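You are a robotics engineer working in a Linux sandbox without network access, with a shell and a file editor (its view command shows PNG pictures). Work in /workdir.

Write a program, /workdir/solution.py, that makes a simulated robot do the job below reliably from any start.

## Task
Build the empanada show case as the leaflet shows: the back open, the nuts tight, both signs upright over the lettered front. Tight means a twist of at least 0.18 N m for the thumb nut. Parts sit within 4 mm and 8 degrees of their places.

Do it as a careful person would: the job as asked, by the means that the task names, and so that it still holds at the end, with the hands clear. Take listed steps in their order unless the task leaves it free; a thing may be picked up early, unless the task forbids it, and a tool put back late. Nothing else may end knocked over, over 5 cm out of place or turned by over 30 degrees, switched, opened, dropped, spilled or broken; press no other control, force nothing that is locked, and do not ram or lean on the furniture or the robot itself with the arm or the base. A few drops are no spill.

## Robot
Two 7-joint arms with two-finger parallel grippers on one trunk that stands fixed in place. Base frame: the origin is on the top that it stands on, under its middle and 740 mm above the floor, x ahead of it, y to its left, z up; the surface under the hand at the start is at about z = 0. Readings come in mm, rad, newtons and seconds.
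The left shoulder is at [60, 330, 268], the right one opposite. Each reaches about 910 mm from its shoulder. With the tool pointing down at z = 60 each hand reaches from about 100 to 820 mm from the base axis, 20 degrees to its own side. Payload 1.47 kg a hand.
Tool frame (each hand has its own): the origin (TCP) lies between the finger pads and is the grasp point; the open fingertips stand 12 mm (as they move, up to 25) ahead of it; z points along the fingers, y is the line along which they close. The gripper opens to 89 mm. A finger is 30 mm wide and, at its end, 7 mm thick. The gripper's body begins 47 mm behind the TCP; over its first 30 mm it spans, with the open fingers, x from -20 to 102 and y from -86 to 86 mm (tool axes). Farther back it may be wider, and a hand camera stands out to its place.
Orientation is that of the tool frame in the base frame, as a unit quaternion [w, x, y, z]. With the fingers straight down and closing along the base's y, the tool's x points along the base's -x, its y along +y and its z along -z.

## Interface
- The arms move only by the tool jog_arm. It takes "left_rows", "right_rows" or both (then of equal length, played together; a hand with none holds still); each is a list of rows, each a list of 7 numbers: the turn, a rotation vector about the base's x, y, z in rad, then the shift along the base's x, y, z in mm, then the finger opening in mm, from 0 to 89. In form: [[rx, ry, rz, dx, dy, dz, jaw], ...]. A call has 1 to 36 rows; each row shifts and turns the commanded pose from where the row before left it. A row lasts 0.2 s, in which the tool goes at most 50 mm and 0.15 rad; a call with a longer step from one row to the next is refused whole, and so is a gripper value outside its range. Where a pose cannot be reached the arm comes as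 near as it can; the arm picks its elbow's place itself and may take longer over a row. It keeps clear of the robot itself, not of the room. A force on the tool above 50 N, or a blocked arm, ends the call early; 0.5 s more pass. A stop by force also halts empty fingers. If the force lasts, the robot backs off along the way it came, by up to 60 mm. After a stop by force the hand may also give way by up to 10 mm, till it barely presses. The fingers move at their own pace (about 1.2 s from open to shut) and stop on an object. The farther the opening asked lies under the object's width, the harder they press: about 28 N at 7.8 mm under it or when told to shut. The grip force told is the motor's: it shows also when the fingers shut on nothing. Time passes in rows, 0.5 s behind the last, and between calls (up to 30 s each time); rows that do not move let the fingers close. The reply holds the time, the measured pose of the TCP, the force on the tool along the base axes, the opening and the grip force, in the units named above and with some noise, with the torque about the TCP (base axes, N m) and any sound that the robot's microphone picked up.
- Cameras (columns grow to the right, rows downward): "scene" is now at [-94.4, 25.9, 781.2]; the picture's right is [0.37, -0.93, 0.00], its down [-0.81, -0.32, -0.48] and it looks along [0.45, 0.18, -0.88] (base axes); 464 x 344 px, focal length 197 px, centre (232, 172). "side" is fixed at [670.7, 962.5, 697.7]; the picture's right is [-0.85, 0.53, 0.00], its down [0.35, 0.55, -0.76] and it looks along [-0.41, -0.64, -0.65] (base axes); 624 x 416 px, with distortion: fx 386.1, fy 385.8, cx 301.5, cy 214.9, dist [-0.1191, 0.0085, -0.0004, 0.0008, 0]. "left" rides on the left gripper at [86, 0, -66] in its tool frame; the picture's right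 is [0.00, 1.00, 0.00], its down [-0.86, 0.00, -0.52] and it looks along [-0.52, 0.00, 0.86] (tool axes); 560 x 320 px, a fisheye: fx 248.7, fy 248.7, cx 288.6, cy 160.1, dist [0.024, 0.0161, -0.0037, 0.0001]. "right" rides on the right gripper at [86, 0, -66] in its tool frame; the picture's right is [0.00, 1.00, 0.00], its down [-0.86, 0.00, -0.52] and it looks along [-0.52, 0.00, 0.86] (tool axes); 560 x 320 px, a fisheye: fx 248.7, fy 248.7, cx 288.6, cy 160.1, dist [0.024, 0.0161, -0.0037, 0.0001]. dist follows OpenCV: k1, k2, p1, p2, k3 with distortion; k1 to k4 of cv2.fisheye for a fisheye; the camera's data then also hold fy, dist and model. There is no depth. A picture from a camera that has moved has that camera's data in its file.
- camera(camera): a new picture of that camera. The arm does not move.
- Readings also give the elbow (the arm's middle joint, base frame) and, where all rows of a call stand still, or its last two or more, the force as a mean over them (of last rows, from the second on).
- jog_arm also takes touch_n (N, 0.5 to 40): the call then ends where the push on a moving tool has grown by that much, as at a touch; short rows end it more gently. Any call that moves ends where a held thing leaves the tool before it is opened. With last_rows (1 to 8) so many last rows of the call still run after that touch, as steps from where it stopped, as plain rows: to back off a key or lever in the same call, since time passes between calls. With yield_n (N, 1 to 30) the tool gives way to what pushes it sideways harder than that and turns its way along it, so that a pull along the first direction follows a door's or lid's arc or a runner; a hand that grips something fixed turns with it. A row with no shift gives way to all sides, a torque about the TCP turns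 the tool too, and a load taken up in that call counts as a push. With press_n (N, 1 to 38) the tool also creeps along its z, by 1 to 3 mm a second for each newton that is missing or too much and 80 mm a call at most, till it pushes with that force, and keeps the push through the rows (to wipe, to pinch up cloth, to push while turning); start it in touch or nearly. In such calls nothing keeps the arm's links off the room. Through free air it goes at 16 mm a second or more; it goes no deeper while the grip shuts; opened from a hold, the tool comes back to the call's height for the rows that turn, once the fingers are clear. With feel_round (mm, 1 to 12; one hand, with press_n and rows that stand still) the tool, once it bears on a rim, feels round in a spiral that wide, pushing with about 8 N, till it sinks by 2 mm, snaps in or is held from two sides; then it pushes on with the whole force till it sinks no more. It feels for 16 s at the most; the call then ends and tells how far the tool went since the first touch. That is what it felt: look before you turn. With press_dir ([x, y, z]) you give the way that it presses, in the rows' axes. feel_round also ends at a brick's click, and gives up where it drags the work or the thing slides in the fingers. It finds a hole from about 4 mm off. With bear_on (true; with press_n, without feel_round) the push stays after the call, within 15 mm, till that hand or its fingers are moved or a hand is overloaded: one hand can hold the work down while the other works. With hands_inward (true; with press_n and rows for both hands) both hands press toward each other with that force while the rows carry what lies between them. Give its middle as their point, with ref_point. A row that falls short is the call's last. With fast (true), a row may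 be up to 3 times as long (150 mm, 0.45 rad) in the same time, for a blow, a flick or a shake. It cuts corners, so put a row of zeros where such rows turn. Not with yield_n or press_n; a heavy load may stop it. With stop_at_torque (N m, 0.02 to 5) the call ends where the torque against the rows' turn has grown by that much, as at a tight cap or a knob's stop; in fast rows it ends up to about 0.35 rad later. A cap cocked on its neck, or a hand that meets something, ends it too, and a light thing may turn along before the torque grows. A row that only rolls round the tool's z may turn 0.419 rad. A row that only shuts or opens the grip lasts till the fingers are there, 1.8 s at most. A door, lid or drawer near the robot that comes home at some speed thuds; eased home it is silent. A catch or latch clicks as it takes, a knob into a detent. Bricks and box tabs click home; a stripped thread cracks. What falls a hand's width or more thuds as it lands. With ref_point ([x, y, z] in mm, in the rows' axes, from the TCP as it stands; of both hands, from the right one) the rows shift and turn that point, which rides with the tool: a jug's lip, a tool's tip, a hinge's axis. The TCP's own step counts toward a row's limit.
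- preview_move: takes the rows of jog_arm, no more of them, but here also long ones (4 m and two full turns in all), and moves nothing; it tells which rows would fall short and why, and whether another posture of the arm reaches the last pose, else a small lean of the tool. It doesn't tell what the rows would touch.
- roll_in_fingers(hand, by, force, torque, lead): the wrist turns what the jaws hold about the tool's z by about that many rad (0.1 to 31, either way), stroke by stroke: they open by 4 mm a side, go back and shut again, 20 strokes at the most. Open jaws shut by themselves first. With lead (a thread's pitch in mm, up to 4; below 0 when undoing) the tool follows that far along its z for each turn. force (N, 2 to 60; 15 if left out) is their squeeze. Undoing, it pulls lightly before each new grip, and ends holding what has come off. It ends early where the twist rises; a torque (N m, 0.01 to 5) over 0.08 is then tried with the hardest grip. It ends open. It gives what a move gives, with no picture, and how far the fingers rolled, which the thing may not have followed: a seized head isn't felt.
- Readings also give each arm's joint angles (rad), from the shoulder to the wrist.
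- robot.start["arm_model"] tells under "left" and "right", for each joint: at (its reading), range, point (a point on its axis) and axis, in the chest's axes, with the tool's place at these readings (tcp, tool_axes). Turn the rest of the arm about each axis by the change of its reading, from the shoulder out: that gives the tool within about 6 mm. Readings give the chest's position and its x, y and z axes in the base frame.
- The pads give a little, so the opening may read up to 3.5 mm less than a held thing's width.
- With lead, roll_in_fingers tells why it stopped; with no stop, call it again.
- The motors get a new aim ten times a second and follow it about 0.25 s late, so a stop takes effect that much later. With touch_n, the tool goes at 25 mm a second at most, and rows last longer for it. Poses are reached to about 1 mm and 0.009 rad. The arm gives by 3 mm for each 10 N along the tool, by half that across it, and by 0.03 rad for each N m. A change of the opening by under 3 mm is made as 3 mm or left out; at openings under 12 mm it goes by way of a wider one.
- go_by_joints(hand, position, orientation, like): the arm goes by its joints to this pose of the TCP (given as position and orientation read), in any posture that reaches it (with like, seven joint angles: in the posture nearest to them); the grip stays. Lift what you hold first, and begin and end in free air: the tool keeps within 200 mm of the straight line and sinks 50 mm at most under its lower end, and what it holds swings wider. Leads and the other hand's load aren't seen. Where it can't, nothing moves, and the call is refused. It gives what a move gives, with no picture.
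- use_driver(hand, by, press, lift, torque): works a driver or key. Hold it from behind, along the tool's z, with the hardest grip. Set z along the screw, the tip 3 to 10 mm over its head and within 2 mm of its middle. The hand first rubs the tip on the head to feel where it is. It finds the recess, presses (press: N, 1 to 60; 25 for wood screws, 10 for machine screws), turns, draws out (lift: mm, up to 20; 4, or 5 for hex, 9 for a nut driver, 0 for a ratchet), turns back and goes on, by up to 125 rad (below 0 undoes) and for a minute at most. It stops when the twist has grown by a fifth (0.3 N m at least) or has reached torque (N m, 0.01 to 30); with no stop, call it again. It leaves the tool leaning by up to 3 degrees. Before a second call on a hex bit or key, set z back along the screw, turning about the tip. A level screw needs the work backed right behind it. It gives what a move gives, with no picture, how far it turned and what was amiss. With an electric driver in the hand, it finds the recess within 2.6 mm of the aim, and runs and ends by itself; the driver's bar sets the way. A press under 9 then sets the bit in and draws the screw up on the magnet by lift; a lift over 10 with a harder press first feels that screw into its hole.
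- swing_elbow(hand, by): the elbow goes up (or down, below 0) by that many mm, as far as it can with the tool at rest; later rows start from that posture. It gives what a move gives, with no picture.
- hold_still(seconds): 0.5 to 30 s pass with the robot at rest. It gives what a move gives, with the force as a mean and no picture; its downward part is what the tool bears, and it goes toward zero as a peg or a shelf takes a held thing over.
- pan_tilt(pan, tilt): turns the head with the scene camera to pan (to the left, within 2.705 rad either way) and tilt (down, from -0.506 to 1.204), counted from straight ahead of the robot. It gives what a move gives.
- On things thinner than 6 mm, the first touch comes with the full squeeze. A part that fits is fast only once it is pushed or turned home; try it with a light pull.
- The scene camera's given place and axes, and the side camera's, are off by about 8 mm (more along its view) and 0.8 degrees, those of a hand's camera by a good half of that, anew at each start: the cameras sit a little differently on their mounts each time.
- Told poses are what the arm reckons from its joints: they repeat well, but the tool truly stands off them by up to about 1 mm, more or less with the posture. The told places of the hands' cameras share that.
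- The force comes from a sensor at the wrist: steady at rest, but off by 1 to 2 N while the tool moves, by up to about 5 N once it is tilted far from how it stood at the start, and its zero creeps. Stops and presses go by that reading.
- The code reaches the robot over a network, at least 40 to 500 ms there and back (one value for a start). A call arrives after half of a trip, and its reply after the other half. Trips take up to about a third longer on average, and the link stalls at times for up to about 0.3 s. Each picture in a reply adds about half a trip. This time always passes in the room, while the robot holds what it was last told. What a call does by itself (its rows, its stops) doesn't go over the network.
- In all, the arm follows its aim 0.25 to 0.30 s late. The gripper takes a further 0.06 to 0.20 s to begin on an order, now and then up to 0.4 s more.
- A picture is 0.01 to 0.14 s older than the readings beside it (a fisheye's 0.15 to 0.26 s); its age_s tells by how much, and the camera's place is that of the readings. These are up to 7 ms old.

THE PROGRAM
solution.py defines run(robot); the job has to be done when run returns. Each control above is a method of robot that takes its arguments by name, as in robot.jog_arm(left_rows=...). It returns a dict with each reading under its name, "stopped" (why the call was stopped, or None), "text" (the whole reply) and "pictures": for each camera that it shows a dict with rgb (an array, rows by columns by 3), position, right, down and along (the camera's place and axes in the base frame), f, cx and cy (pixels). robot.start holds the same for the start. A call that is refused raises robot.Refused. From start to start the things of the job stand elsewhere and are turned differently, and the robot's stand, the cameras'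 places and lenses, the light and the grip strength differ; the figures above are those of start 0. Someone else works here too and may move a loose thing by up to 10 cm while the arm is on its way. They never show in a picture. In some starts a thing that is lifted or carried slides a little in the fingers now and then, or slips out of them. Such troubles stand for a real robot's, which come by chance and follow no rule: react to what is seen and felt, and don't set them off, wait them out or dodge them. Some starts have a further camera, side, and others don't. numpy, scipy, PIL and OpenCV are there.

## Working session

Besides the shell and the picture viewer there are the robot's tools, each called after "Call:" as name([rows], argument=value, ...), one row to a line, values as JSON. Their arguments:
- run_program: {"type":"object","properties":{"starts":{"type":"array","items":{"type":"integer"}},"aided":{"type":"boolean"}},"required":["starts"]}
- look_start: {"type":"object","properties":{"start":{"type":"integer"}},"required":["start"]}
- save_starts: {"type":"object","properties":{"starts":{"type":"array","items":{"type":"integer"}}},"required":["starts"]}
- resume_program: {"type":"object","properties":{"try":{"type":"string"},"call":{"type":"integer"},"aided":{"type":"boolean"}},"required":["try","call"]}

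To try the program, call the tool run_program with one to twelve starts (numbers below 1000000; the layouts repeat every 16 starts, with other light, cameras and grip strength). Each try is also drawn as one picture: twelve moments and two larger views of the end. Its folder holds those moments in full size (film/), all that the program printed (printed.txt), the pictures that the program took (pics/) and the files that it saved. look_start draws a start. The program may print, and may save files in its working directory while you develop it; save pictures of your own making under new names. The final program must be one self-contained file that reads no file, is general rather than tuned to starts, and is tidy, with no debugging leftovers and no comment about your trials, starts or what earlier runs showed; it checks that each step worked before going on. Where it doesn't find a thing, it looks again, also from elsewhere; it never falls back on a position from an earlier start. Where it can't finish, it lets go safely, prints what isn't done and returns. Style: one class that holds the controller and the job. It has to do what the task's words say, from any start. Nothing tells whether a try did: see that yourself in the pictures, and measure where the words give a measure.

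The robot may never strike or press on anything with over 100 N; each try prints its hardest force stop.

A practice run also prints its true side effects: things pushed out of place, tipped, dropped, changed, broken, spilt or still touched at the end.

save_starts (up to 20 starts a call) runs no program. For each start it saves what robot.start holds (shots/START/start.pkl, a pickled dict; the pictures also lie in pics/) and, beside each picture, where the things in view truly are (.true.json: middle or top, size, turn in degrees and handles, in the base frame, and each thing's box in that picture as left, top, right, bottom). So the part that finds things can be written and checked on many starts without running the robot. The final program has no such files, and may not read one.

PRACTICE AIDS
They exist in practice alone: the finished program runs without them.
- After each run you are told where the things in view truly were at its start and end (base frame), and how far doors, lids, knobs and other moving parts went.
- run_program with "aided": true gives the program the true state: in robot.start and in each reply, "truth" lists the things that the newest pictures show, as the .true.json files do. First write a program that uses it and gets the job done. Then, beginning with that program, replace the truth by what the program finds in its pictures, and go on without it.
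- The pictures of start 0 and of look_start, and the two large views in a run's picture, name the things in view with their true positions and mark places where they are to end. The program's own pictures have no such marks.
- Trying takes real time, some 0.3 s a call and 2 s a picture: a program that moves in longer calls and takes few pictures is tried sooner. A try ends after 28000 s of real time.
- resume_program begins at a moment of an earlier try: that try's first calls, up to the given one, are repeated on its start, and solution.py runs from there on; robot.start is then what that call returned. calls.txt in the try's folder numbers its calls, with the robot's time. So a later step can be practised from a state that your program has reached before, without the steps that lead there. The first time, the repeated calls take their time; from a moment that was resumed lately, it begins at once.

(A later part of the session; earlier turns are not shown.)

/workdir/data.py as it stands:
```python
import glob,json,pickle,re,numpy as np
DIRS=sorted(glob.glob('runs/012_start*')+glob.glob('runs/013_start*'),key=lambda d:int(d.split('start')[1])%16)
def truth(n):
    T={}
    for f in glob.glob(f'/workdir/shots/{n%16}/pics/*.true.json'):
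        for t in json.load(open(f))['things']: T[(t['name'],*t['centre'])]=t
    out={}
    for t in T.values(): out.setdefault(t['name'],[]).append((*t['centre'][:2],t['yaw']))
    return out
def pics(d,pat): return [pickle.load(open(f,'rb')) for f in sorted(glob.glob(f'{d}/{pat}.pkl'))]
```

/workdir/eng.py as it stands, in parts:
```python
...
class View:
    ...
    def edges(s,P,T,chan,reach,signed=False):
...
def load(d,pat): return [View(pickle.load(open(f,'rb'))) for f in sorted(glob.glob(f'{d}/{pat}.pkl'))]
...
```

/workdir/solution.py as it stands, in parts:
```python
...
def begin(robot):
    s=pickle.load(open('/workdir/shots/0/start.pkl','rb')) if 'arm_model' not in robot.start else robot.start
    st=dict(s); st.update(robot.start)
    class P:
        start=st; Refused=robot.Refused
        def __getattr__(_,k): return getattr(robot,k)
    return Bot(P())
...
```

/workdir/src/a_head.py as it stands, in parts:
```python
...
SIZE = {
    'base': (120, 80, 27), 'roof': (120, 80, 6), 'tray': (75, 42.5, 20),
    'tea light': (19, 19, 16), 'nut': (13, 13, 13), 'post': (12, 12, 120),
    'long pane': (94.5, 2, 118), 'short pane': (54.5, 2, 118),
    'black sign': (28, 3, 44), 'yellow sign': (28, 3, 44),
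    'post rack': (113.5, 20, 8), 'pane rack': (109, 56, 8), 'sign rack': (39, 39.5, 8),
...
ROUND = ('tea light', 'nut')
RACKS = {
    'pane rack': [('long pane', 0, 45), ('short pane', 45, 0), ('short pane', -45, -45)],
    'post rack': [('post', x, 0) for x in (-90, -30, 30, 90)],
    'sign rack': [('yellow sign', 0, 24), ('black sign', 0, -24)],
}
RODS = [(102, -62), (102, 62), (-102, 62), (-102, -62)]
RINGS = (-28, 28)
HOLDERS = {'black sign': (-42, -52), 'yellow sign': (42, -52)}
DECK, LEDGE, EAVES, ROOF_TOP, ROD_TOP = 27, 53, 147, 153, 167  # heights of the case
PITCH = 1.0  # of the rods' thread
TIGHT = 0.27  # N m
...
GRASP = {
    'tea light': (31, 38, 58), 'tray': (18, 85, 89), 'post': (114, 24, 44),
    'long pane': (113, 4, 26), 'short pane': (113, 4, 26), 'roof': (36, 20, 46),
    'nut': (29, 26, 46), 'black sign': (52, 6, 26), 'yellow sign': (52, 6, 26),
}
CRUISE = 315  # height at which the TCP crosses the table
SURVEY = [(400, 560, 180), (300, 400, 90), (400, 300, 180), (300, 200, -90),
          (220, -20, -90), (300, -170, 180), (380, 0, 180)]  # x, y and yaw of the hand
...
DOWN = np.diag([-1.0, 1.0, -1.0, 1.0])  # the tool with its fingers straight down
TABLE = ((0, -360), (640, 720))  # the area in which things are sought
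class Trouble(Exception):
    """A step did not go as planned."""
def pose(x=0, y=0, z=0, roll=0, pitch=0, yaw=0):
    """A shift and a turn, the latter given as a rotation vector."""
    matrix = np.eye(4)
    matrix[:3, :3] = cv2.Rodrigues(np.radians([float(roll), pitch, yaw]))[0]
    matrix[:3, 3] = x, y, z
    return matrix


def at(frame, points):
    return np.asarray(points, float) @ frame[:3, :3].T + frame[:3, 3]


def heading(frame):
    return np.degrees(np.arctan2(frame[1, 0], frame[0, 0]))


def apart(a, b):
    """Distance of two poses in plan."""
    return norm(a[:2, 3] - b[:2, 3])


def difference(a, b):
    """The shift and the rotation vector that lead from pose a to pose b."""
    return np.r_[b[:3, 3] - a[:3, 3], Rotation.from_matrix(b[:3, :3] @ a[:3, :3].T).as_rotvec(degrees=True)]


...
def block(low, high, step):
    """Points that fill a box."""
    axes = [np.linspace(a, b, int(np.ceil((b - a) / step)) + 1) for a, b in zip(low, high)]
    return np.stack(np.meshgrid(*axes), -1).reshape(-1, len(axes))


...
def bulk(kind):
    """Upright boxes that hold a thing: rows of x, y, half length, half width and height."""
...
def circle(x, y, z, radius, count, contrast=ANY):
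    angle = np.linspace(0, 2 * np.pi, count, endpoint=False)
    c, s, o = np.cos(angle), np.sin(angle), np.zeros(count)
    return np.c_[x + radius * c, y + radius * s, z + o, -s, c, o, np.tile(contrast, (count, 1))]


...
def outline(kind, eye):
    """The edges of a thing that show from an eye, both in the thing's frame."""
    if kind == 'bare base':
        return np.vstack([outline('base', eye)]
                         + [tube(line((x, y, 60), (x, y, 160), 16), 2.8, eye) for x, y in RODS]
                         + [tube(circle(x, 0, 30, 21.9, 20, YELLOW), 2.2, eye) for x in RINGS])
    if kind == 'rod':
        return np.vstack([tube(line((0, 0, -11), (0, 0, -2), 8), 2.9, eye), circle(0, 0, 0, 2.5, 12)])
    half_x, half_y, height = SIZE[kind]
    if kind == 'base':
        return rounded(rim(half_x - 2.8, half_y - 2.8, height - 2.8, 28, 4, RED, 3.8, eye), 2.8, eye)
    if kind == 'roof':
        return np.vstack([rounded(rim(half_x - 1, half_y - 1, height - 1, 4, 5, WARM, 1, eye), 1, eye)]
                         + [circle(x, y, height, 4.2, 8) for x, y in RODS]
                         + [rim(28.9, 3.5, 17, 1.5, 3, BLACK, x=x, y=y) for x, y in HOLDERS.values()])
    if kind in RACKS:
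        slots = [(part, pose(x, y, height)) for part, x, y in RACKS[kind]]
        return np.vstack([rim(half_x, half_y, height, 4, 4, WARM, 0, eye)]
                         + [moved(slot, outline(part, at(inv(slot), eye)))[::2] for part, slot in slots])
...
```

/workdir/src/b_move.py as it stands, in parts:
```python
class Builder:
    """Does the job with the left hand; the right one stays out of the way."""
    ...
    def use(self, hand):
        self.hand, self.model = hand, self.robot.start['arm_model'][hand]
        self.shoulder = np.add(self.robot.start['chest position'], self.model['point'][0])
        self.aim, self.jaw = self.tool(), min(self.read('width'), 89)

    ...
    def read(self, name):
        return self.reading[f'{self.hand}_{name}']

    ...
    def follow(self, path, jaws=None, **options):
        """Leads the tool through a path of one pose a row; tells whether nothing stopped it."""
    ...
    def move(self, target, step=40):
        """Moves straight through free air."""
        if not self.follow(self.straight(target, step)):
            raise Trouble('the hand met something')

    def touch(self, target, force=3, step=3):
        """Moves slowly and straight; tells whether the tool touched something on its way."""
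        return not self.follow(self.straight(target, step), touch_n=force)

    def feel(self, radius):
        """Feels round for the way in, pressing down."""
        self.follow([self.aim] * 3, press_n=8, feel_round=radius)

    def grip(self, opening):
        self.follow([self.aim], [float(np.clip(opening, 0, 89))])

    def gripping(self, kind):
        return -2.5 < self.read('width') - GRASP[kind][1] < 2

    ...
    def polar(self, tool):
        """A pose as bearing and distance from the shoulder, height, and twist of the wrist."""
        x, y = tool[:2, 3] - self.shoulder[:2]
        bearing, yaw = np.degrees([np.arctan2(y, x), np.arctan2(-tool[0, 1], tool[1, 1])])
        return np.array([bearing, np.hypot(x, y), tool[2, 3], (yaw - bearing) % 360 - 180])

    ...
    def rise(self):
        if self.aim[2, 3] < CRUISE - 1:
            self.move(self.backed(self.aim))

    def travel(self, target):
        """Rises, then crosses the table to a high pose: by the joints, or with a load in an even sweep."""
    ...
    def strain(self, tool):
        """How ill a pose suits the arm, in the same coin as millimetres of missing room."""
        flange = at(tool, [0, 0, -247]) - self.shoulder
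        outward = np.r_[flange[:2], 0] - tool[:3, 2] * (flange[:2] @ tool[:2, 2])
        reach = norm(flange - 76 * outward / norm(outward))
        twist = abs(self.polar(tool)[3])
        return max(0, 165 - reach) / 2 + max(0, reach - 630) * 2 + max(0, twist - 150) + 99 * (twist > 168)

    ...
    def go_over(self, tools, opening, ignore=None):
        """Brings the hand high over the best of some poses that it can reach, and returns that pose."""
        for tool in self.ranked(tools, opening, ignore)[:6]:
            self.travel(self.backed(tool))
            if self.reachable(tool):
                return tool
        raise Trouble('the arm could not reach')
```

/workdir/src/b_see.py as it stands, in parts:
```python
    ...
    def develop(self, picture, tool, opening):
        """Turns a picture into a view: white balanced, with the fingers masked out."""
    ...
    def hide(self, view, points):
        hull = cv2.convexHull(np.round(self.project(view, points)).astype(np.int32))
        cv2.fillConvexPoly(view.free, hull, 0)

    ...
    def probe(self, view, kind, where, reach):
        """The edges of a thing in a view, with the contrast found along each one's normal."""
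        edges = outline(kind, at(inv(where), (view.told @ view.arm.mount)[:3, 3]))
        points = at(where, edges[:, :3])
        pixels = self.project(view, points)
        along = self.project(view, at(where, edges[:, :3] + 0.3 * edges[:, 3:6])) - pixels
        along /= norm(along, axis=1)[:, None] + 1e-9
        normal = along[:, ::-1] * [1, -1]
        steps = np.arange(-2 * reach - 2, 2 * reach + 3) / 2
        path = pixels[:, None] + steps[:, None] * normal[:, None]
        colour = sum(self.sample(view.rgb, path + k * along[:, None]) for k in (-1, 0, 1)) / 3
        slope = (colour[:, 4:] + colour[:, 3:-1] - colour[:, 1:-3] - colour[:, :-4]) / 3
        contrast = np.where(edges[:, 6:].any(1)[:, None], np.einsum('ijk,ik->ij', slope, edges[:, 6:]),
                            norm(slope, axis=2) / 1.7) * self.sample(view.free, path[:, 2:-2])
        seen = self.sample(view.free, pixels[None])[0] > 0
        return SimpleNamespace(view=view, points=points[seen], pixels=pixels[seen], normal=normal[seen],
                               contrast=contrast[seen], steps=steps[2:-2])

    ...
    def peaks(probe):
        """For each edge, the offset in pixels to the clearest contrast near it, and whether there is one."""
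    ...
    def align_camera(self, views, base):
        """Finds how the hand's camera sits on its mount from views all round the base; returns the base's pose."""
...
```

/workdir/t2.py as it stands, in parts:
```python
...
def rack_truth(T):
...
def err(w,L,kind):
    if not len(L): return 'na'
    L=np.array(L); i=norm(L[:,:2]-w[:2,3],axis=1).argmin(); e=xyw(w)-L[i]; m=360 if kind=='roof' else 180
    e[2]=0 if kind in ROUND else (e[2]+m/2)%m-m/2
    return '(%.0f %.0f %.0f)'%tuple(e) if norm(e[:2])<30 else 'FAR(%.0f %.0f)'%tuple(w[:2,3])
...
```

View /workdir/v/a.png

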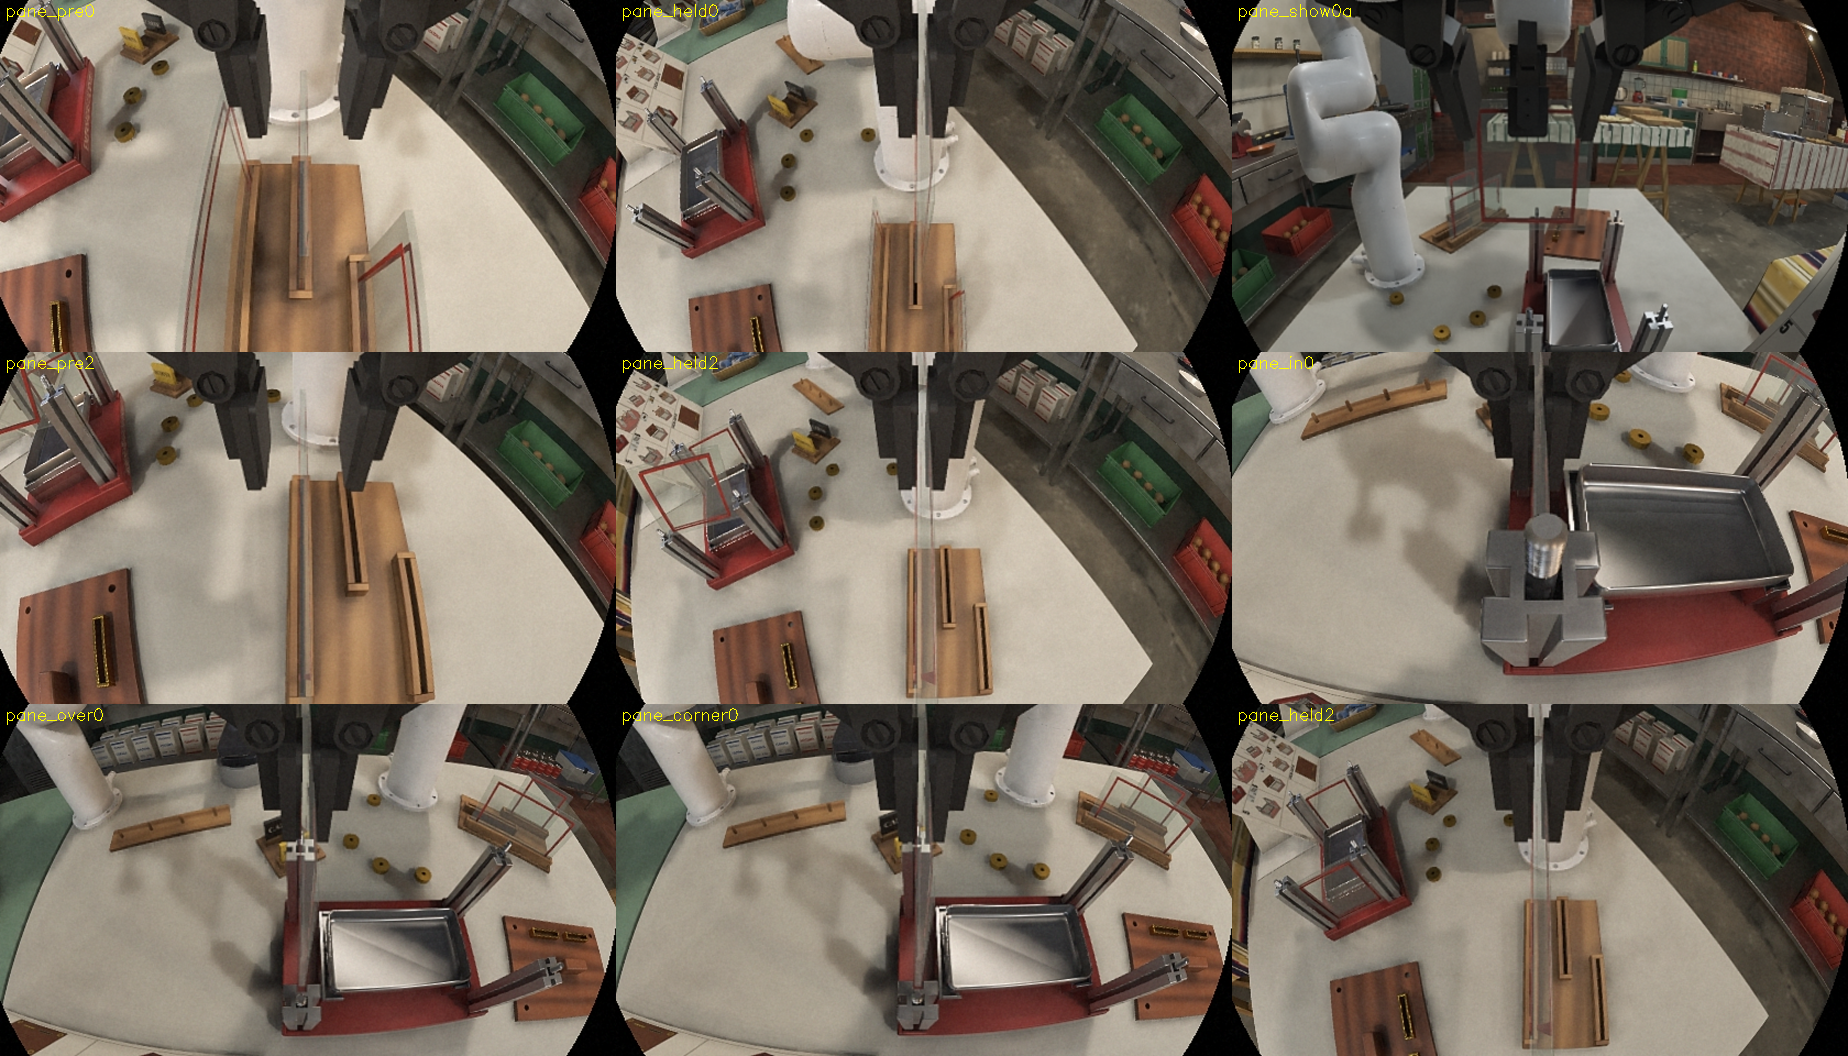

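```bash
cd /workdir && cat > src/c_job.py <<'E'

    # ---------------------------------------------------------------- keeping track of things

    def look(self):
        self.call('hold_still', seconds=0.5)
        return self.develop(self.call('camera', camera=self.hand)['pictures'][self.hand], self.tool(), self.read('width'))

    def identify(self, kind, views, count):
        """Up to so many loose things of a kind, found by colour and borne out by their edges."""
        taken = [('base', self.case)] + [(thing.kind, thing.where) for thing in self.loose]
        found = []
        for score, rough in self.spot(kind, views, taken, count + 2 * (kind in RACKS)):
            fits = [self.fit(kind, rough @ pose(yaw=turn), views, (8, 8, 0, 0, 0, 0 if kind in ROUND else 4))
                    for turn in (turns(kind) if kind in RACKS else [0])]
            where, quality = max(fits, key=lambda fit: fit[1])
            if score + quality > 0.8:
                found.append((score + quality, where))
        return [SimpleNamespace(kind=kind, where=where) for _, where in sorted(found, key=lambda f: -f[0])[:count]]

    def calibrate(self, views):
        """Finds the base, with its front towards the robot, and measures the camera's mount on it."""
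        score, base = self.spot('base', views, [])[0]
        if score < 0.4:
            raise Trouble('the base is not in sight')
        base = base @ pose(yaw=180 * (base[:2, 1] @ base[:2, 3] < 0))
        for turn in (90, 0, -90, 180):
            tool = base @ pose(z=CRUISE - 30, yaw=turn) @ pose(x=-60) @ DOWN
            self.travel(tool)
            views = views + [self.look()]
        self.case = self.align_camera(views, base)

    def survey(self):
        """Looks over the whole table and takes stock of what is not built in yet."""
        views = []
        for x, y, yaw in SURVEY:
            self.travel(pose(x, y, CRUISE + 55, yaw=yaw) @ pose(pitch=12) @ DOWN)
            views.append(self.look())
        if self.case is None:
            self.calibrate(views)
        elif not self.track_case(views):
            self.seek_case(views, TABLE)
        self.loose = []
        for kind, count in (('roof', 1), ('pane rack', 1), ('post rack', 1), ('sign rack', 1),
                            ('tray', 1), ('tea light', 2), ('nut', 4)):
            count -= sum(thing.kind == kind for thing in self.built)
            self.loose += self.identify(kind, views, count) if count else []
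        for rack in [thing for thing in self.loose if thing.kind in RACKS]:
            for kind, x, y in RACKS[rack.kind]:
                where, quality = self.fit(kind, rack.where @ pose(x, y, SIZE[rack.kind][2]), views, (2, 2, 0, 0, 0, 1))
                if quality > 0.3:
                    self.loose.append(SimpleNamespace(kind=kind, where=where))

    def crown(self):
        """The part that shows where the case stands, and its pose on the case."""
        return ('roof', pose(z=EAVES)) if any(thing.kind == 'roof' for thing in self.built) else ('base', pose())

    def track_case(self, views, doubt=(4, 4, 0, 0, 0, 1.5)):
        """Follows small shifts of the case; tells whether it is still there."""
        kind, place = self.crown()
        where, quality = self.fit(kind, self.case @ place, views, doubt)
        if quality > 0.35:
            self.case = where @ inv(place)
        return quality > 0.35

    def seek_case(self, views, area):
        kind, place = self.crown()
        _, rough = self.spot(kind, views, [], area=area, floor=place[2, 3])[0]
        self.case = rough @ pose(yaw=180 * (rough[:2, 0] @ self.case[:2, 0] < 0)) @ inv(place)
        if not self.track_case(views, (8, 8, 0, 0, 0, 4)):
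            raise Trouble('the case is not in sight')

    def track_loose(self, thing):
        """Takes a new look at a thing on the table."""
        doubt = (7, 7, 0, 0, 0, 0 if thing.kind in ROUND else 4)
        where, quality = self.fit(thing.kind, thing.where, [self.look()], doubt)
        if quality < 0.35:
            raise Trouble(f'the {thing.kind} is not where it was')
        thing.where = where

    def track_held(self, view):
        """Measures how the held thing sits in the fingers, then masks it out of the view."""
        kind = self.held.kind
        if not kind.endswith('pane'):
            doubt = (4, 0, 4, 0, 0 if kind in ROUND else 3, 0)
            where, quality = self.fit(kind, view.tool @ self.hold, [view], doubt, view.tool)
            self.seen_hold = inv(view.tool) @ where
        half_x, half_y, height = SIZE[kind]
        self.hide(view, at(view.tool @ self.hold, block((-half_x - 1, -half_y - 1, 0), (half_x + 1, half_y + 1, height), 10)))

    # ---------------------------------------------------------------- taking and setting down

    def grasps(self, thing):
        """All ways to take a thing; leaning ones pivot near the low corner of the fingertips."""
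        height = GRASP[thing.kind][0]
        upright = [pose(z=height, yaw=turn) for turn in turns(thing.kind)]
        if self.strain(thing.where @ upright[0] @ DOWN) > 0 and not thing.kind.endswith('pane'):
            leaning = [grasp @ pose(z=-23.5, pitch=lean) @ pose(-8 * np.sign(lean), 0, 25)
                       for grasp in upright for lean in (-30, -22, -12, 12, 22, 30)]
            upright += leaning
        return [thing.where @ grasp @ DOWN for grasp in upright]

    def take(self, thing):
        """Picks a thing up, looking at it from high up and from close by."""
        kind = thing.kind
        height, width, opening = GRASP[kind]
        grasp = inv(thing.where) @ self.go_over(self.grasps(thing), opening, thing)
        hover = pose(z=height - max(top for *_, top in bulk(kind)) - 40)
        self.jaw = opening
        if kind.endswith('pane'):  # it can't be seen edge on
            aside = pose(45, 80 * np.sign(grasp[1, 1] * thing.where[0, 1]) or 80, -70)
            self.move(thing.where @ grasp @ hover @ aside)
            self.track_loose(thing)
            self.move(thing.where @ grasp @ hover @ pose(z=-5))
        else:
            self.track_loose(thing)
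            self.move(thing.where @ grasp @ hover)
            self.track_loose(thing)
        self.move(thing.where @ grasp @ hover, 20)
        if self.touch(thing.where @ grasp, 5, 5):
            raise Trouble(f'the fingers met something at the {kind}')
        self.grip(width - 9)
        if not self.gripping(kind):
            raise Trouble(f'the fingers missed the {kind}')
        self.loose = [other for other in self.loose if other is not thing]
        self.held, self.hold = thing, inv(grasp)
        self.move(pose(z=22) @ self.aim, 6)
        self.rise()

    def release(self):
        """Lets go and draws the hand back."""
        thing, self.held = self.held, None
        self.grip(GRASP[thing.kind][2])
        self.move(self.aim @ pose(z=-30), 15)
        self.rise()

    def fetch(self, kind):
        """Takes a thing of a kind with the fingers straight down, moving it to the bench first if need be."""
        things = [thing for thing in self.loose if thing.kind == kind]
        if not things:
            raise Trouble(f'no {kind} is in sight')
        thing = min(things, key=lambda thing: apart(thing.where, self.case))
        self.take(thing)
        if self.hold[2, 2] > -0.995:
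            self.set_down()
            self.take(thing)

    def set_down(self):
        """Stands the held thing on a free patch of the table."""
        thing = self.held
        spots = [self.bench @ pose(x, y, yaw=turn) for x, y in ((0, 0), (70, -40), (-70, -40)) for turn in range(0, 360, 45)]
        tool = self.go_over([spot @ inv(self.hold) for spot in spots], GRASP[thing.kind][2])
        self.move(pose(z=15) @ tool)
        self.touch(pose(z=-4) @ tool, 2)
        thing.where = tool @ self.hold
        self.loose.append(thing)
        self.release()

    # ---------------------------------------------------------------- building

    def bring(self, place, entry):
        """Carries the held thing to just over its place on the case; returns the tool's pose for that place.

        The entry is the height at which the thing's underside first meets the case.
        """
        kind = self.held.kind
        options = [self.case @ place @ pose(yaw=turn) @ inv(self.hold) for turn in ([0] if kind == 'roof' else turns(kind))]
        place = inv(self.case) @ self.go_over(options, GRASP[kind][2]) @ self.hold
        hover = pose(z=entry + 14 - place[2, 3])
        for step in range(2):
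            view = self.look()
            self.track_held(view)
            if kind != 'roof' and not self.track_case([view]):
                raise Trouble('the case is not where it was')
            self.move(hover @ self.case @ place @ inv(self.hold))
        return self.case @ place @ inv(self.hold)

    def sink(self, tool, depth=0, force=3, step=3):
        """Lowers the tool to a pose or a little deeper; returns by how much it is left higher."""
        self.touch(pose(z=-depth) @ tool, force, step)
        return self.tool()[2, 3] - tool[2, 3]

    def seat(self, tool, slack=2.5, radius=3):
        """Sets the held thing down into its place, feeling round where it stops short."""
        gap = self.sink(tool, 4)
        for _ in range(3):
            if gap < slack:
                return
            self.feel(radius)
            level = self.aim.copy()
            level[2, 3] = tool[2, 3]
            gap = self.sink(level, 4)
        if gap >= slack:
            raise Trouble(f'the {self.held.kind} would not go home')

    def set_light(self, place):
        self.seat(self.bring(place, DECK + 6))

    def set_tray(self, place):
        self.seat(self.bring(place, LEDGE + 9))

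    def set_post(self, place):
        tool = self.bring(place, ROD_TOP)
        self.seat(pose(z=ROD_TOP - DECK - 8) @ tool, radius=4)
        if self.sink(pose(z=16) @ tool, 0, 6, 5) > 3:
            raise Trouble('the post stuck on its rod')
        self.seat(tool)

    def set_pane(self, place):
        """Dips one corner into its slot, slides it to the slot's back, and levels the pane into the other slot."""
        tool = self.bring(place, EAVES + 3)
        half = SIZE[self.held.kind][0]
        pane = tool @ self.hold
        corner = pane @ pose(x=half, z=EAVES - DECK)
        slant = np.degrees(3 / half)

        def posed(along, across, height, slant, swing=0):
            return corner @ pose(along, across, height, yaw=swing) @ pose(pitch=slant) @ pose(x=-half) @ inv(self.hold)

        for across in (0, 1.4, -1.4, 2.8, -2.8):
            self.move(posed(-2, across, 5, slant), 10)
            if not self.touch(posed(-2, across, -4.5, slant), 2, 2):
                break
        else:
            raise Trouble('the pane found no slot')
        self.touch(posed(5, across, -4.5, slant), 2, 1)
        along = at(inv(corner), at(self.aim @ self.hold, [half, 0, 0]))[0] - 0.5
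        for swing in np.degrees(np.array([0, 1.4, -1.4, 2.8, -2.8]) / (2 * half)):
            self.move(posed(along, across, -4.5, slant, swing), 2)
            if not self.touch(posed(along, across, -7, 0, swing), 2.5, 1.5):
                break
        else:
            raise Trouble('the pane found no second slot')
        self.touch(posed(along - 0.7, across, -25, 0, swing), 4, 3)
        if self.sink(posed(along - 1, across, DECK - EAVES, 0, swing), 5, 5, 5) > 3:
            raise Trouble('the pane stuck in its slots')

    def set_roof(self, place):
        tool = self.bring(place, ROD_TOP)
        self.seat(tool)

    def set_sign(self, place):
        self.seat(self.bring(place, EAVES + 17))

    def set_nut(self, place):
        tool = self.bring(place, ROD_TOP)
        self.seat(tool, slack=10.5)
        self.screw(place)

    def screw(self, place):
        """Runs the nut down with long strokes of the wrist and a light grip, then tightens it."""
        nut, self.held = self.held, None
        width = GRASP['nut'][1]
        bearing, distance, height, twist = self.polar(self.aim)
        twists = np.arange(-165, 166, 5)
        fits = [place[1, 3] < 0 or self.upright(bearing, distance, height, t)[:3, 0] @ self.case[:3, 1] < 0.4 for t in twists]
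        span = max((list(run) for fit, run in itertools.groupby(zip(twists, fits), key=lambda pair: pair[1]) if fit), key=len)
        first, last = span[-1][0], span[0][0]
        floor = ROOF_TOP + GRASP['nut'][0]
        height = self.tool()[2, 3]

        def stroke(start, end, low, step=23):
            count = int(abs(end - start) / step) + 1
            return [self.upright(bearing, distance, low, t) for t in np.linspace(start, end, count + 1)[1:]]

        turned = 0
        while turned < 11 * 360:
            twist, was = self.polar(self.aim)[3], self.aim[2, 3]
            path = [self.aim, pose(z=9) @ self.aim, *stroke(twist, first, was + 9)]
            height = max(floor, height - PITCH * (first - last) / 360)
            path += [self.upright(bearing, distance, height, first)] * 2
            self.follow(path, [width + 8] * (len(path) - 1) + [width - 3])
            if not self.follow(stroke(first, last, height), stop_at_torque=0.06):
                break
            turned += first - last
        else:
            raise Trouble('the nut never came tight')
        self.call('roll_in_fingers', hand=self.hand, by=3, torque=TIGHT, lead=PITCH)
        self.aim, self.held = self.tool(), nut

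    def build_in(self, kind, place, method):
        """One step of the leaflet."""
        for attempt in range(3):
            try:
                if attempt or not any(thing.kind == kind for thing in self.loose):
                    self.survey()
                self.fetch(kind)
                method(place)
                self.release()
                self.built.append(SimpleNamespace(kind=kind, where=place))
                view = self.look()
                self.track_case([view])
                self.fit(kind, self.case @ place, [view], (3, 3, 0, 0, 0, 0 if kind in ROUND else 3))
                return
            except Trouble as trouble:
                print(f'{kind}: {trouble}')
                if self.held and self.gripping(kind):
                    raise
                self.held = None
                self.grip(GRASP[kind][2])
                self.rise()
        raise Trouble(f'the {kind} is not in place')

    def steps(self):
        yield from (('tea light', pose(x, 0, DECK), self.set_light) for x in RINGS)
        yield 'tray', pose(z=LEDGE), self.set_tray
        yield from (('post', pose(x, y, DECK), self.set_post) for x, y in RODS)
        yield from (('short pane', pose(x, 0, DECK, yaw=90), self.set_pane) for x in (-RODS[0][0], RODS[0][0]))
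        yield 'long pane', pose(0, RODS[0][1], DECK), self.set_pane
        yield 'roof', pose(z=EAVES), self.set_roof
        yield from (('nut', pose(x, y, ROOF_TOP), self.set_nut) for x, y in RODS)
        yield from ((kind, pose(x, y, ROOF_TOP), self.set_sign) for kind, (x, y) in HOLDERS.items())

    def run(self):
        self.use('right')
        self.travel(self.upright(-35, 300, CRUISE + 65, 35))
        self.use('left')
        self.survey()
        self.bench = next(thing.where for thing in self.loose if thing.kind == 'roof')
        for step in self.steps():
            self.build_in(*step)


def run(robot):
    Builder(robot).run()
E
cat > src/dev.py <<'E'


# ======================================================================== development wrapper
import pickle, time, traceback
np.set_printoptions(precision=1, suppress=True, linewidth=250)
NAMES = {'roof': 'show case roof', 'tray': 'warming tray', 'tea light': 'tea light', 'nut': 'thumb nut', 'post': 'slotted post',
         'base': 'show case base', 'black sign': 'black flavour sign', 'yellow sign': 'yellow flavour sign',
         'long pane': 'long pane', 'short pane': 'short pane'}


class Dev(Builder):
    def __init__(s, robot):
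        s.log = open('log.txt', 'w'); s.views = []; s.fits = []; s.truth = []; s.known = {}; s.quiet = 0
        super().__init__(robot)

    def say(s, *a):
        print('%6.1f' % s.reading['time'], *a, file=s.log, flush=True)

    def call(s, control, **k):
        try: r = super().call(control, **k)
        except s.robot.Refused as e:
            s.say('REFUSED', control, e, k.get('position')); raise
        extra = [l for l in r['text'].split('\n') if not l.startswith(('left_', 'right_', 'chest', 'time', 'head', 'stops so far', 'every row'))]
        extra = [l.split('; the commanded')[0].replace('the force on the tool changed by as much as was asked', 'TOUCH').replace(' (left hand)', '') for l in extra]
        if r.get('truth') is not None:
            s.truth = r['truth']['things'] if isinstance(r['truth'], dict) else r['truth']
        if control not in ('camera', 'hold_still', 'preview_move') or (extra and control != 'camera'):
            rows = k.get(s.hand + '_rows', [])
            opts = {a: b for a, b in k.items() if a not in ('left_rows', 'right_rows', 'position', 'orientation', 'like', 'hand')}
            t = s.tool(); p = s.polar(t)
            loc = '' if s.case is None or apart(t, s.case) > 150 else 'case%s' % at(inv(s.case), t[:3, 3])[:2]
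            s.say('  ', control[:4], len(rows) or '', opts or '', t[:3, 3], loc, 'tw%.0f' % p[3], 'j3 %.2f' % s.read('joint angles')[2], 'w', s.read('width'),
                  'F', np.array(s.read('ft_force')), 'T', s.read('torque'), *extra)
        return r

    def look(s):
        v = super().look(); v.index = len(s.views)
        cv2.imwrite('v%03d.png' % v.index, v.lens['rgb'][:, :, ::-1])
        s.views.append(dict(lens={k: x for k, x in v.lens.items() if k != 'rgb'}, tool=v.tool, width=s.read('width'), truth=s.truth, time=s.reading['time'],
                            held=s.held and (s.held.kind, s.hold)))
        if s.held:
            k = s.held.kind; T = [t for t in s.truth if t['name'] == NAMES[k]]
            h = max(b[4] for b in bulk(k)) / 2; c = at(v.tool @ s.hold, [0, 0, h])
            if T:
                t = min(T, key=lambda t: norm(np.array(t['centre']) - c))
                s.say('   truth in hand', (np.array(t['centre']) - c) @ v.tool[:3, :3], 'tilt', t['tilt'])
        return v

    def fit(s, kind, guess, views, doubt, frame=None):
        w, q = super().fit(kind, guess, views, doubt, frame)
        s.fits.append(dict(kind=kind, guess=guess, views=[v.index for v in views], doubt=doubt, frame=frame, where=w, q=q, mount=s.mount, white=s.white))
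        f = guess if frame is None else frame
        d = difference(inv(f) @ guess, inv(f) @ w); e = ''
        T = [t for v in views for t in s.views[v.index]['truth'] if t['name'] == NAMES.get(kind)]
        if T and frame is None:
            t = min(T, key=lambda t: norm(t['centre'][:2] - w[:2, 3])); m = 15 if kind in ROUND else 90
            e = 'vs truth %s %.1f z%.0f tilt %s' % (w[:2, 3] - t['centre'][:2], 0 if kind in ROUND else (heading(w) - t['yaw'] + m / 2) % m - m / 2, t['foot_top_z'][0], t['tilt'])
        s.say(' fit#%d' % (len(s.fits) - 1), kind, 'v%d' % views[-1].index, 'q%.2f' % q, w[:2, 3], 'd', d[np.flatnonzero(doubt)], 'HELD' if frame is not None else '', e)
        return w, q

    def spot(s, kind, *a, **k):
        r = super().spot(kind, *a, **k); s.say(' spot', kind, *['%.2f%s' % (q, w[:2, 3]) for q, w in r]); return r

    def build_in(s, kind, place, method):
        s.say('=====', kind, place[:2, 3]); super().build_in(kind, place, method)

    def steps(s):
        return [step for k, step in enumerate(super().steps()) if ONLY is None or k in ONLY]


def run(robot):
    global print
    d = Dev(robot); plain = print
    def print(*a, **k):
        if 'file' not in k: d.say('PRINT', *a)
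        plain(*a, **k)
    try: d.run()
    except Exception: print(traceback.format_exc(limit=-3))
    d.say('END'); plain('end', d.reading['time'], [t.kind for t in d.built][-1:])
    pickle.dump((d.views, d.fits), open('log.pkl', 'wb'))
E
cat > mk.sh <<'E'
#!/bin/bash
# mk.sh [final | python expression for ONLY]
cd /workdir; cat src/a_head.py src/b_move.py src/b_see.py src/c_job.py > solution.py
if [ "$1" != final ]; then cat src/dev.py >> solution.py; echo "ONLY = ${1:-None}" >> solution.py; fi
python3 -m py_compile solution.py && wc -l solution.py
E
chmod +x mk.sh; ./mk.sh
cat > off.py <<'E'
import os; os.environ["OPENBLAS_NUM_THREADS"]="1"
import sys,time; sys.path.insert(0,'/workdir')
exec(''.join(open('/workdir/src/%s.py'%n).read() for n in ('a_head','b_move','b_see','c_job')))
from data import *
from eng import save
np.set_printoptions(precision=2,suppress=True,linewidth=220)
START=pickle.load(open('/workdir/shots/0/start.pkl','rb'))
def mk(): return Builder(SimpleNamespace(start=START))
def dv(s,p):
    T=pose(*p['tool'][0]); T[:3,:3]=p['tool'][1]; return s.develop(p,T,p['width'])
def six(T): return np.r_[T[:3,3],np.degrees(Rotation.from_matrix(T[:3,:3]).as_rotvec())]
def xyw(T): return np.r_[T[:2,3],heading(T)]
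def draw(s,v,items,sc=2,crop=None):
    im=cv2.resize(np.clip(v.rgb*(0.7+0.4*v.free[...,None]),0,255).astype(np.uint8),None,fx=sc,fy=sc,interpolation=cv2.INTER_CUBIC); c=np.array(im.shape[1::-1])/2
    for kind,T in items:
        p=s.probe(v,kind,T,2)
        if not len(p.points): continue
        o,f=s.peaks(p); c=((p.pixels.min(0)+p.pixels.max(0))/2+.5)*sc
        for u,oo,ff in zip(p.pixels,o,f): cv2.circle(im,tuple(int(round(a)) for a in (u+.5)*sc-.5),1,(0,255,0) if ff and abs(oo)<1 else (255,0,255),-1)
    if crop: im=cv2.getRectSubPix(im,(crop,crop),tuple(map(float,c)))
    return im[::-1,::-1].copy()
class Run:
    def __init__(r,d):
        r.d=glob.glob('/workdir/runs/'+d)[0]; r.views,r.fits=pickle.load(open(r.d+'/log.pkl','rb')); r.s=mk(); r.s.mount=r.fits[-1]['mount']; r.s.white=r.fits[-1]['white']
    def view(r,i,mask=False):
        m=r.views[i]; v=r.s.develop(dict(m['lens'],rgb=cv2.imread(r.d+'/v%03d.png'%i)[:,:,::-1]),m['tool'],m['width']); v.index=i
        if mask and m['held']: r.s.mask_held(v,*m['held'])
        return v
    def refit(r,k,**o):
        f={**r.fits[k],**o}; return r.s.fit(f['kind'],f['guess'],[r.view(i,f['frame'] is None) for i in f['views']],f['doubt'],f['frame'])
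    def show(r,k,sc=2,crop=None,again=False,which=-1):
        f=r.fits[k]; w,q=r.refit(k) if again else (f['where'],f['q'])
        im=draw(r.s,r.view(f['views'][which],f['frame'] is None),[(f['kind'],w)],sc,crop); cv2.putText(im,'%s #%d %s %.2f'%(r.d.split('start')[1],k,f['kind'],q),(4,14),0,.5,(0,255,255),1); return im
E
python3 - <<'E'
s=open('/workdir/src/c_job.py').read()
s=s.replace('''        half_x, half_y, height = SIZE[kind]
        self.hide(view, at(view.tool @ self.hold, block((-half_x - 1, -half_y - 1, 0), (half_x + 1, half_y + 1, height), 10)))
''','''        self.mask_held(view, kind, self.hold)

    def mask_held(self, view, kind, hold):
        half_x, half_y, height = np.add(SIZE[kind], 1)
        self.hide(view, at(view.tool @ hold, block((-half_x, -half_y, 0), (half_x, half_y, height), 10)))
''')
open('/workdir/src/c_job.py','w').write(s)
E
cat > t.py <<'E'
from off import *
from t2 import rack_truth,err
cal=pickle.load(open('cal.pkl','rb'))
for d in DIRS[int(sys.argv[1])::2]:
    n=int(d.split('start')[1]); T=rack_truth(truth(n)); s=mk(); t0=time.time()
    S=[dv(s,p) for p in pics(d,'sl?')]; s.mount,s.case=cal[d]; print(n,end=' ')
    for kind,c in (('roof',1),('pane rack',1),('post rack',1),('sign rack',1),('tray',1),('tea light',2),('nut',4)):
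        f=s.identify(kind,S,c); s.loose+=f
        print(kind,*['%.2f%s%s'%(s.fit(kind,t.where,S,(1,1,0,0,0,0))[1],err(t.where,T.get(kind,[]),kind)[:12],'%.0f'%heading(t.where) if kind in RACKS else '') for t in f],end=' ')
        if kind in RACKS and f: print(np.array([s.fit(k,f[0].where@pose(x,y,8),S,(2,2,0,0,0,1))[1] for k,x,y in RACKS[kind]]),end=' ')
    print(round(time.time()-t0,1))
E
(timeout 550 python3 -u t.py 0 > o0 2>&1 &  timeout 550 python3 -u t.py 1 > o1 2>&1; wait; cat o0 o1)
```

```text
1051 solution.py
16 Traceback (most recent call last):
  File "/workdir/t.py", line 8, in <module>
    f=s.identify(kind,S,c); s.loose+=f
  File "<string>", line 659, in identify
  File "<string>", line 606, in fit
  File "<string>", line 555, in probe
AttributeError: 'types.SimpleNamespace' object has no attribute 'arm'
1 Traceback (most recent call last):
  File "/workdir/t.py", line 8, in <module>
    f=s.identify(kind,S,c); s.loose+=f
  File "<string>", line 659, in identify
  File "<string>", line 606, in fit
  File "<string>", line 555, in probe
AttributeError: 'types.SimpleNamespace' object has no attribute 'arm'
```

```bash
cd /workdir && sed -i 's/view.arm.mount/self.mount/' src/b_see.py && wc -l src/* && (timeout 550 python3 -u t.py 0 > o0 2>&1 &  timeout 550 python3 -u t.py 1 > o1 2>&1; wait; cat o0 o1 | sed 's/ rack//g; s/FAR([0-9 -]*)\?//g')
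```

```text
  251 src/a_head.py
  197 src/b_move.py
  198 src/b_see.py
  327 src/c_job.py
   80 src/dev.py
 1053 total
16 roof 0.98(-0 1 0) pane 0.80(0 -0 -0)-121 [0.88 0.78 0.79] post 0.65(3 2 -0)101 [0.7  0.8  0.79 0.75] sign 0.91(-0 0 -0)-63 [0.96 0.97] tray 0.84(-1 -2 -0) tea light 0.93(-0 0 0) 0.90(0 -0 0) nut 0.85 0.81(0 1 0) 0.76(0 0 0) 0.80 26.5
2 roof 0.99(-1 2 0) pane 0.79(-1 0 1)-107 [0.82 0.78 0.78] post 0.66(3 1 1)-92 [0.88 0.91 0.77 0.87] sign 0.87(-0 1 0)-78 [0.98 1.  ] tray 0.87(1 -0 0) tea light 0.97(0 1 0) 0.98(0 1 0) nut 0.90 0.92(-0 1 0) 0.77 0.69(-0 0 0) 25.4
4 roof 0.99(1 1 0) pane 0.62(0 1 1)-63 [0.41 0.3  0.43] post 0.64(4 1 0)-75 [0.78 0.8  0.79 0.83] sign 0.87(1 0 0)-79 [1. 1.] tray 0.86(1 -2 0) tea light 0.97(2 1 0) 0.99(1 0 0) nut 0.84 0.77 0.86(1 1 0) 0.86(1 0 0) 24.8
22 roof 0.98(0 1 0) pane 0.67(0 1 -0)-79 [0.49 0.46 0.6 ] post 0.67(2 1 0)87 [0.77 0.8  0.84 0.82] sign 0.87(-1 0 0)-84 [0.99 1.  ] tray 0.86(-1 -2 -0) tea light 0.99(-0 1 0) 0.94(-0 0 0) nut 0.85 0.85 0.88(0 1 0) 0.90(1 1 0) 25.3
24 roof 0.98(0 -0 -0) pane 0.77(1 -1 0)-97 [0.71 0.74 0.74] post 0.66(2 1 0)122 [0.77 0.84 0.83 0.81] sign 0.87(-1 -0 0)-83 [0.97 1.  ] tray 0.85(-1 -2 -1) tea light 0.97(-0 -1 0) 0.95(-0 -1 0) nut 0.80 0.82(0 -1 0) 0.85 0.87(1 -1 0) 26.0
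26 roof 0.98(1 -1 -0) pane 0.71(2 -0 0)-88 [0.55 0.58 0.7 ] post sign 0.91(0 0 -0)-109 [0.99 0.94] tray 0.87(-1 1 -0) tea light 0.95(-0 -1 0) 0.99(1 -1 0) nut 0.84(1 -1 0) 0.78 0.76 0.84(1 -0 0) 22.9
28 roof 0.99(-0 0 -0) pane 0.70(-0 1 -0)-79 [0.46 0.48 0.66] post 0.61(2 1 1)85 [0.85 0.78 0.79 0.84] sign 0.89(-1 0 -0)-83 [0.99 0.99] tray 0.91(-1 -1 -1) tea light 0.97(-1 0 0) 0.90(-1 -0 0) nut 0.82 0.79(-1 1 0) 0.76 0.80(-0 -0 0) 22.0
30 roof 0.98(1 0 -0) pane 0.74(2 1 -0)-88 [0.63 0.65 0.74] post 0.64(3 1 1)-76 [0.82 0.85 0.81 0.84] sign 0.88(1 -1 -0)-99 [0.99 0.97] tray 0.86(0 -2 0) tea light 0.96(1 -0 0) 0.96(1 -0 0) nut 0.90 0.81(2 -0 0) 0.82 0.91(1 -1 0) 22.7
1 roof 0.98(1 0 0) pane 0.64(0 -0 0)-69 [0.37 0.28 0.48] post 0.71(2 0 0)90 [0.76 0.9  0.9  0.73] sign 0.89(-0 -1 -0)-113 [0.99 0.91] tray 0.87(-1 -3 1) tea light 0.94(0 -1 0) 0.94(0 -1 0) nut 0.84(1 -0 0) 0.84 0.86(-1 -0 0) 0.82 25.6
3 roof 0.96(-0 1 0) pane 0.75(-0 1 -0)-99 [0.69 0.68 0.69] post 0.62(2 1 0)92 [0.73 0.72 0.81 0.79] sign 0.86(-1 1 0)-67 [0.99 0.97] tray 0.86(-0 -0 0) tea light 0.94(1 1 0) 0.97(-0 1 0) nut 0.76(1 1 0) 0.82(0 1 0) 0.79 0.62 25.8
21 roof 0.97(-0 1 -0) pane 0.62(-0 0 -0)-70 [0.33 0.31 0.35] post 0.57(2 -0 1)75 [0.66 0.69 0.73 0.85] sign 0.87(-1 -0 0)-105 [1.   0.85] tray 0.83(-1 1 -0) tea light 1.00(-0 -0 0) 0.96(-1 -1 0) nut 0.88(-0 -0 0) 0.81 0.76 0.78(-0 -1 0) 25.0
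23 roof 0.96(-0 1 -0) pane 0.68(-1 -0 1)-80 [0.47 0.5  0.63] post 0.65(2 0 -0)87 [0.81 0.8  0.77 0.86] sign 0.88(-0 0 -0)-87 [1.   0.96] tray 0.83(0 -3 1) tea light 1.00(-0 -1 0) 0.96(-1 -1 0) nut 0.85(-1 -0 0) 0.81 0.83 0.85(-0 -1 0) 24.6
25 roof 0.91(-0 -0 -0) pane 0.60(-1 -0 -0)-65 [0.38 0.27 0.41] post 0.53(-0 1 0)102 [0.55 0.57 0.57 0.51] sign 0.71(-2 0 -0)-85 [0.93 0.96] tray 0.59(1 -6 -1) tea light 0.73(-1 -1 0) 0.76(-2 -1 0) nut 0.77(0 -1 0) 0.78 0.76(-0 -1 0) 0.69 25.9
27 roof 0.95(0 1 0) pane 0.80(0 1 1)-98 [0.78 0.76 0.8 ] post 0.52(-0 2 -1)54 [0.74 0.73 0.8  0.82] sign 0.84(1 1 0)-128 [0.99 0.96] tray 0.83(0 -0 -0) tea light 0.97(0 0 0) 0.97(1 1 0) nut 0.81(1 0 0) 0.71(1 0 0) 0.80 0.73 24.7
29 roof 0.96(-0 0 0) pane 0.63(0 1 -0)-88 [0.49 0.44 0.56] post 0.63(2 1 1)-84 [0.81 0.8  0.79 0.78] sign 0.87(-1 1 0)-79 [1. 1.] tray 0.79(-1 -1 -0) tea light 0.96(-1 1 0) 0.92(-1 0 0) nut 0.82 0.83(0 0 0) 0.83 0.90(-1 0 0) 22.0
31 roof 0.97(-1 1 -0) pane 0.79(-2 1 -0)-108 [0.77 0.73 0.71] post 0.46(-1 1 -0)65 [0.79 0.73 0.78 0.86] sign 0.84(-1 1 0)-122 [0.99 0.83] tray 0.74(-2 0 0) tea light 0.95(-2 1 0) 0.94(-1 1 0) nut 0.83 0.83 0.84(-1 1 0) 0.85(-2 1 0) 23.1
```

```bash
cd /workdir && python3 - <<'E'
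s=open('/workdir/src/c_job.py').read()
s=s.replace('''            aside = pose(45, 80 * np.sign(grasp[1, 1] * thing.where[0, 1]) or 80, -70)
            self.move(thing.where @ grasp @ hover @ aside)
''','''            self.move(max((thing.where @ grasp @ hover @ pose(45, y, -70) for y in (-80, 80)),
                          key=lambda tool: self.polar(tool)[1]))
''')
s=s.replace("                if quality > 0.3:\n","                if quality > 0.2:\n")
open('/workdir/src/c_job.py','w').write(s)
E
./mk.sh '[0,1,2,3,4,5,6,7,8,9,10]'
```

```text
1054 solution.py
```

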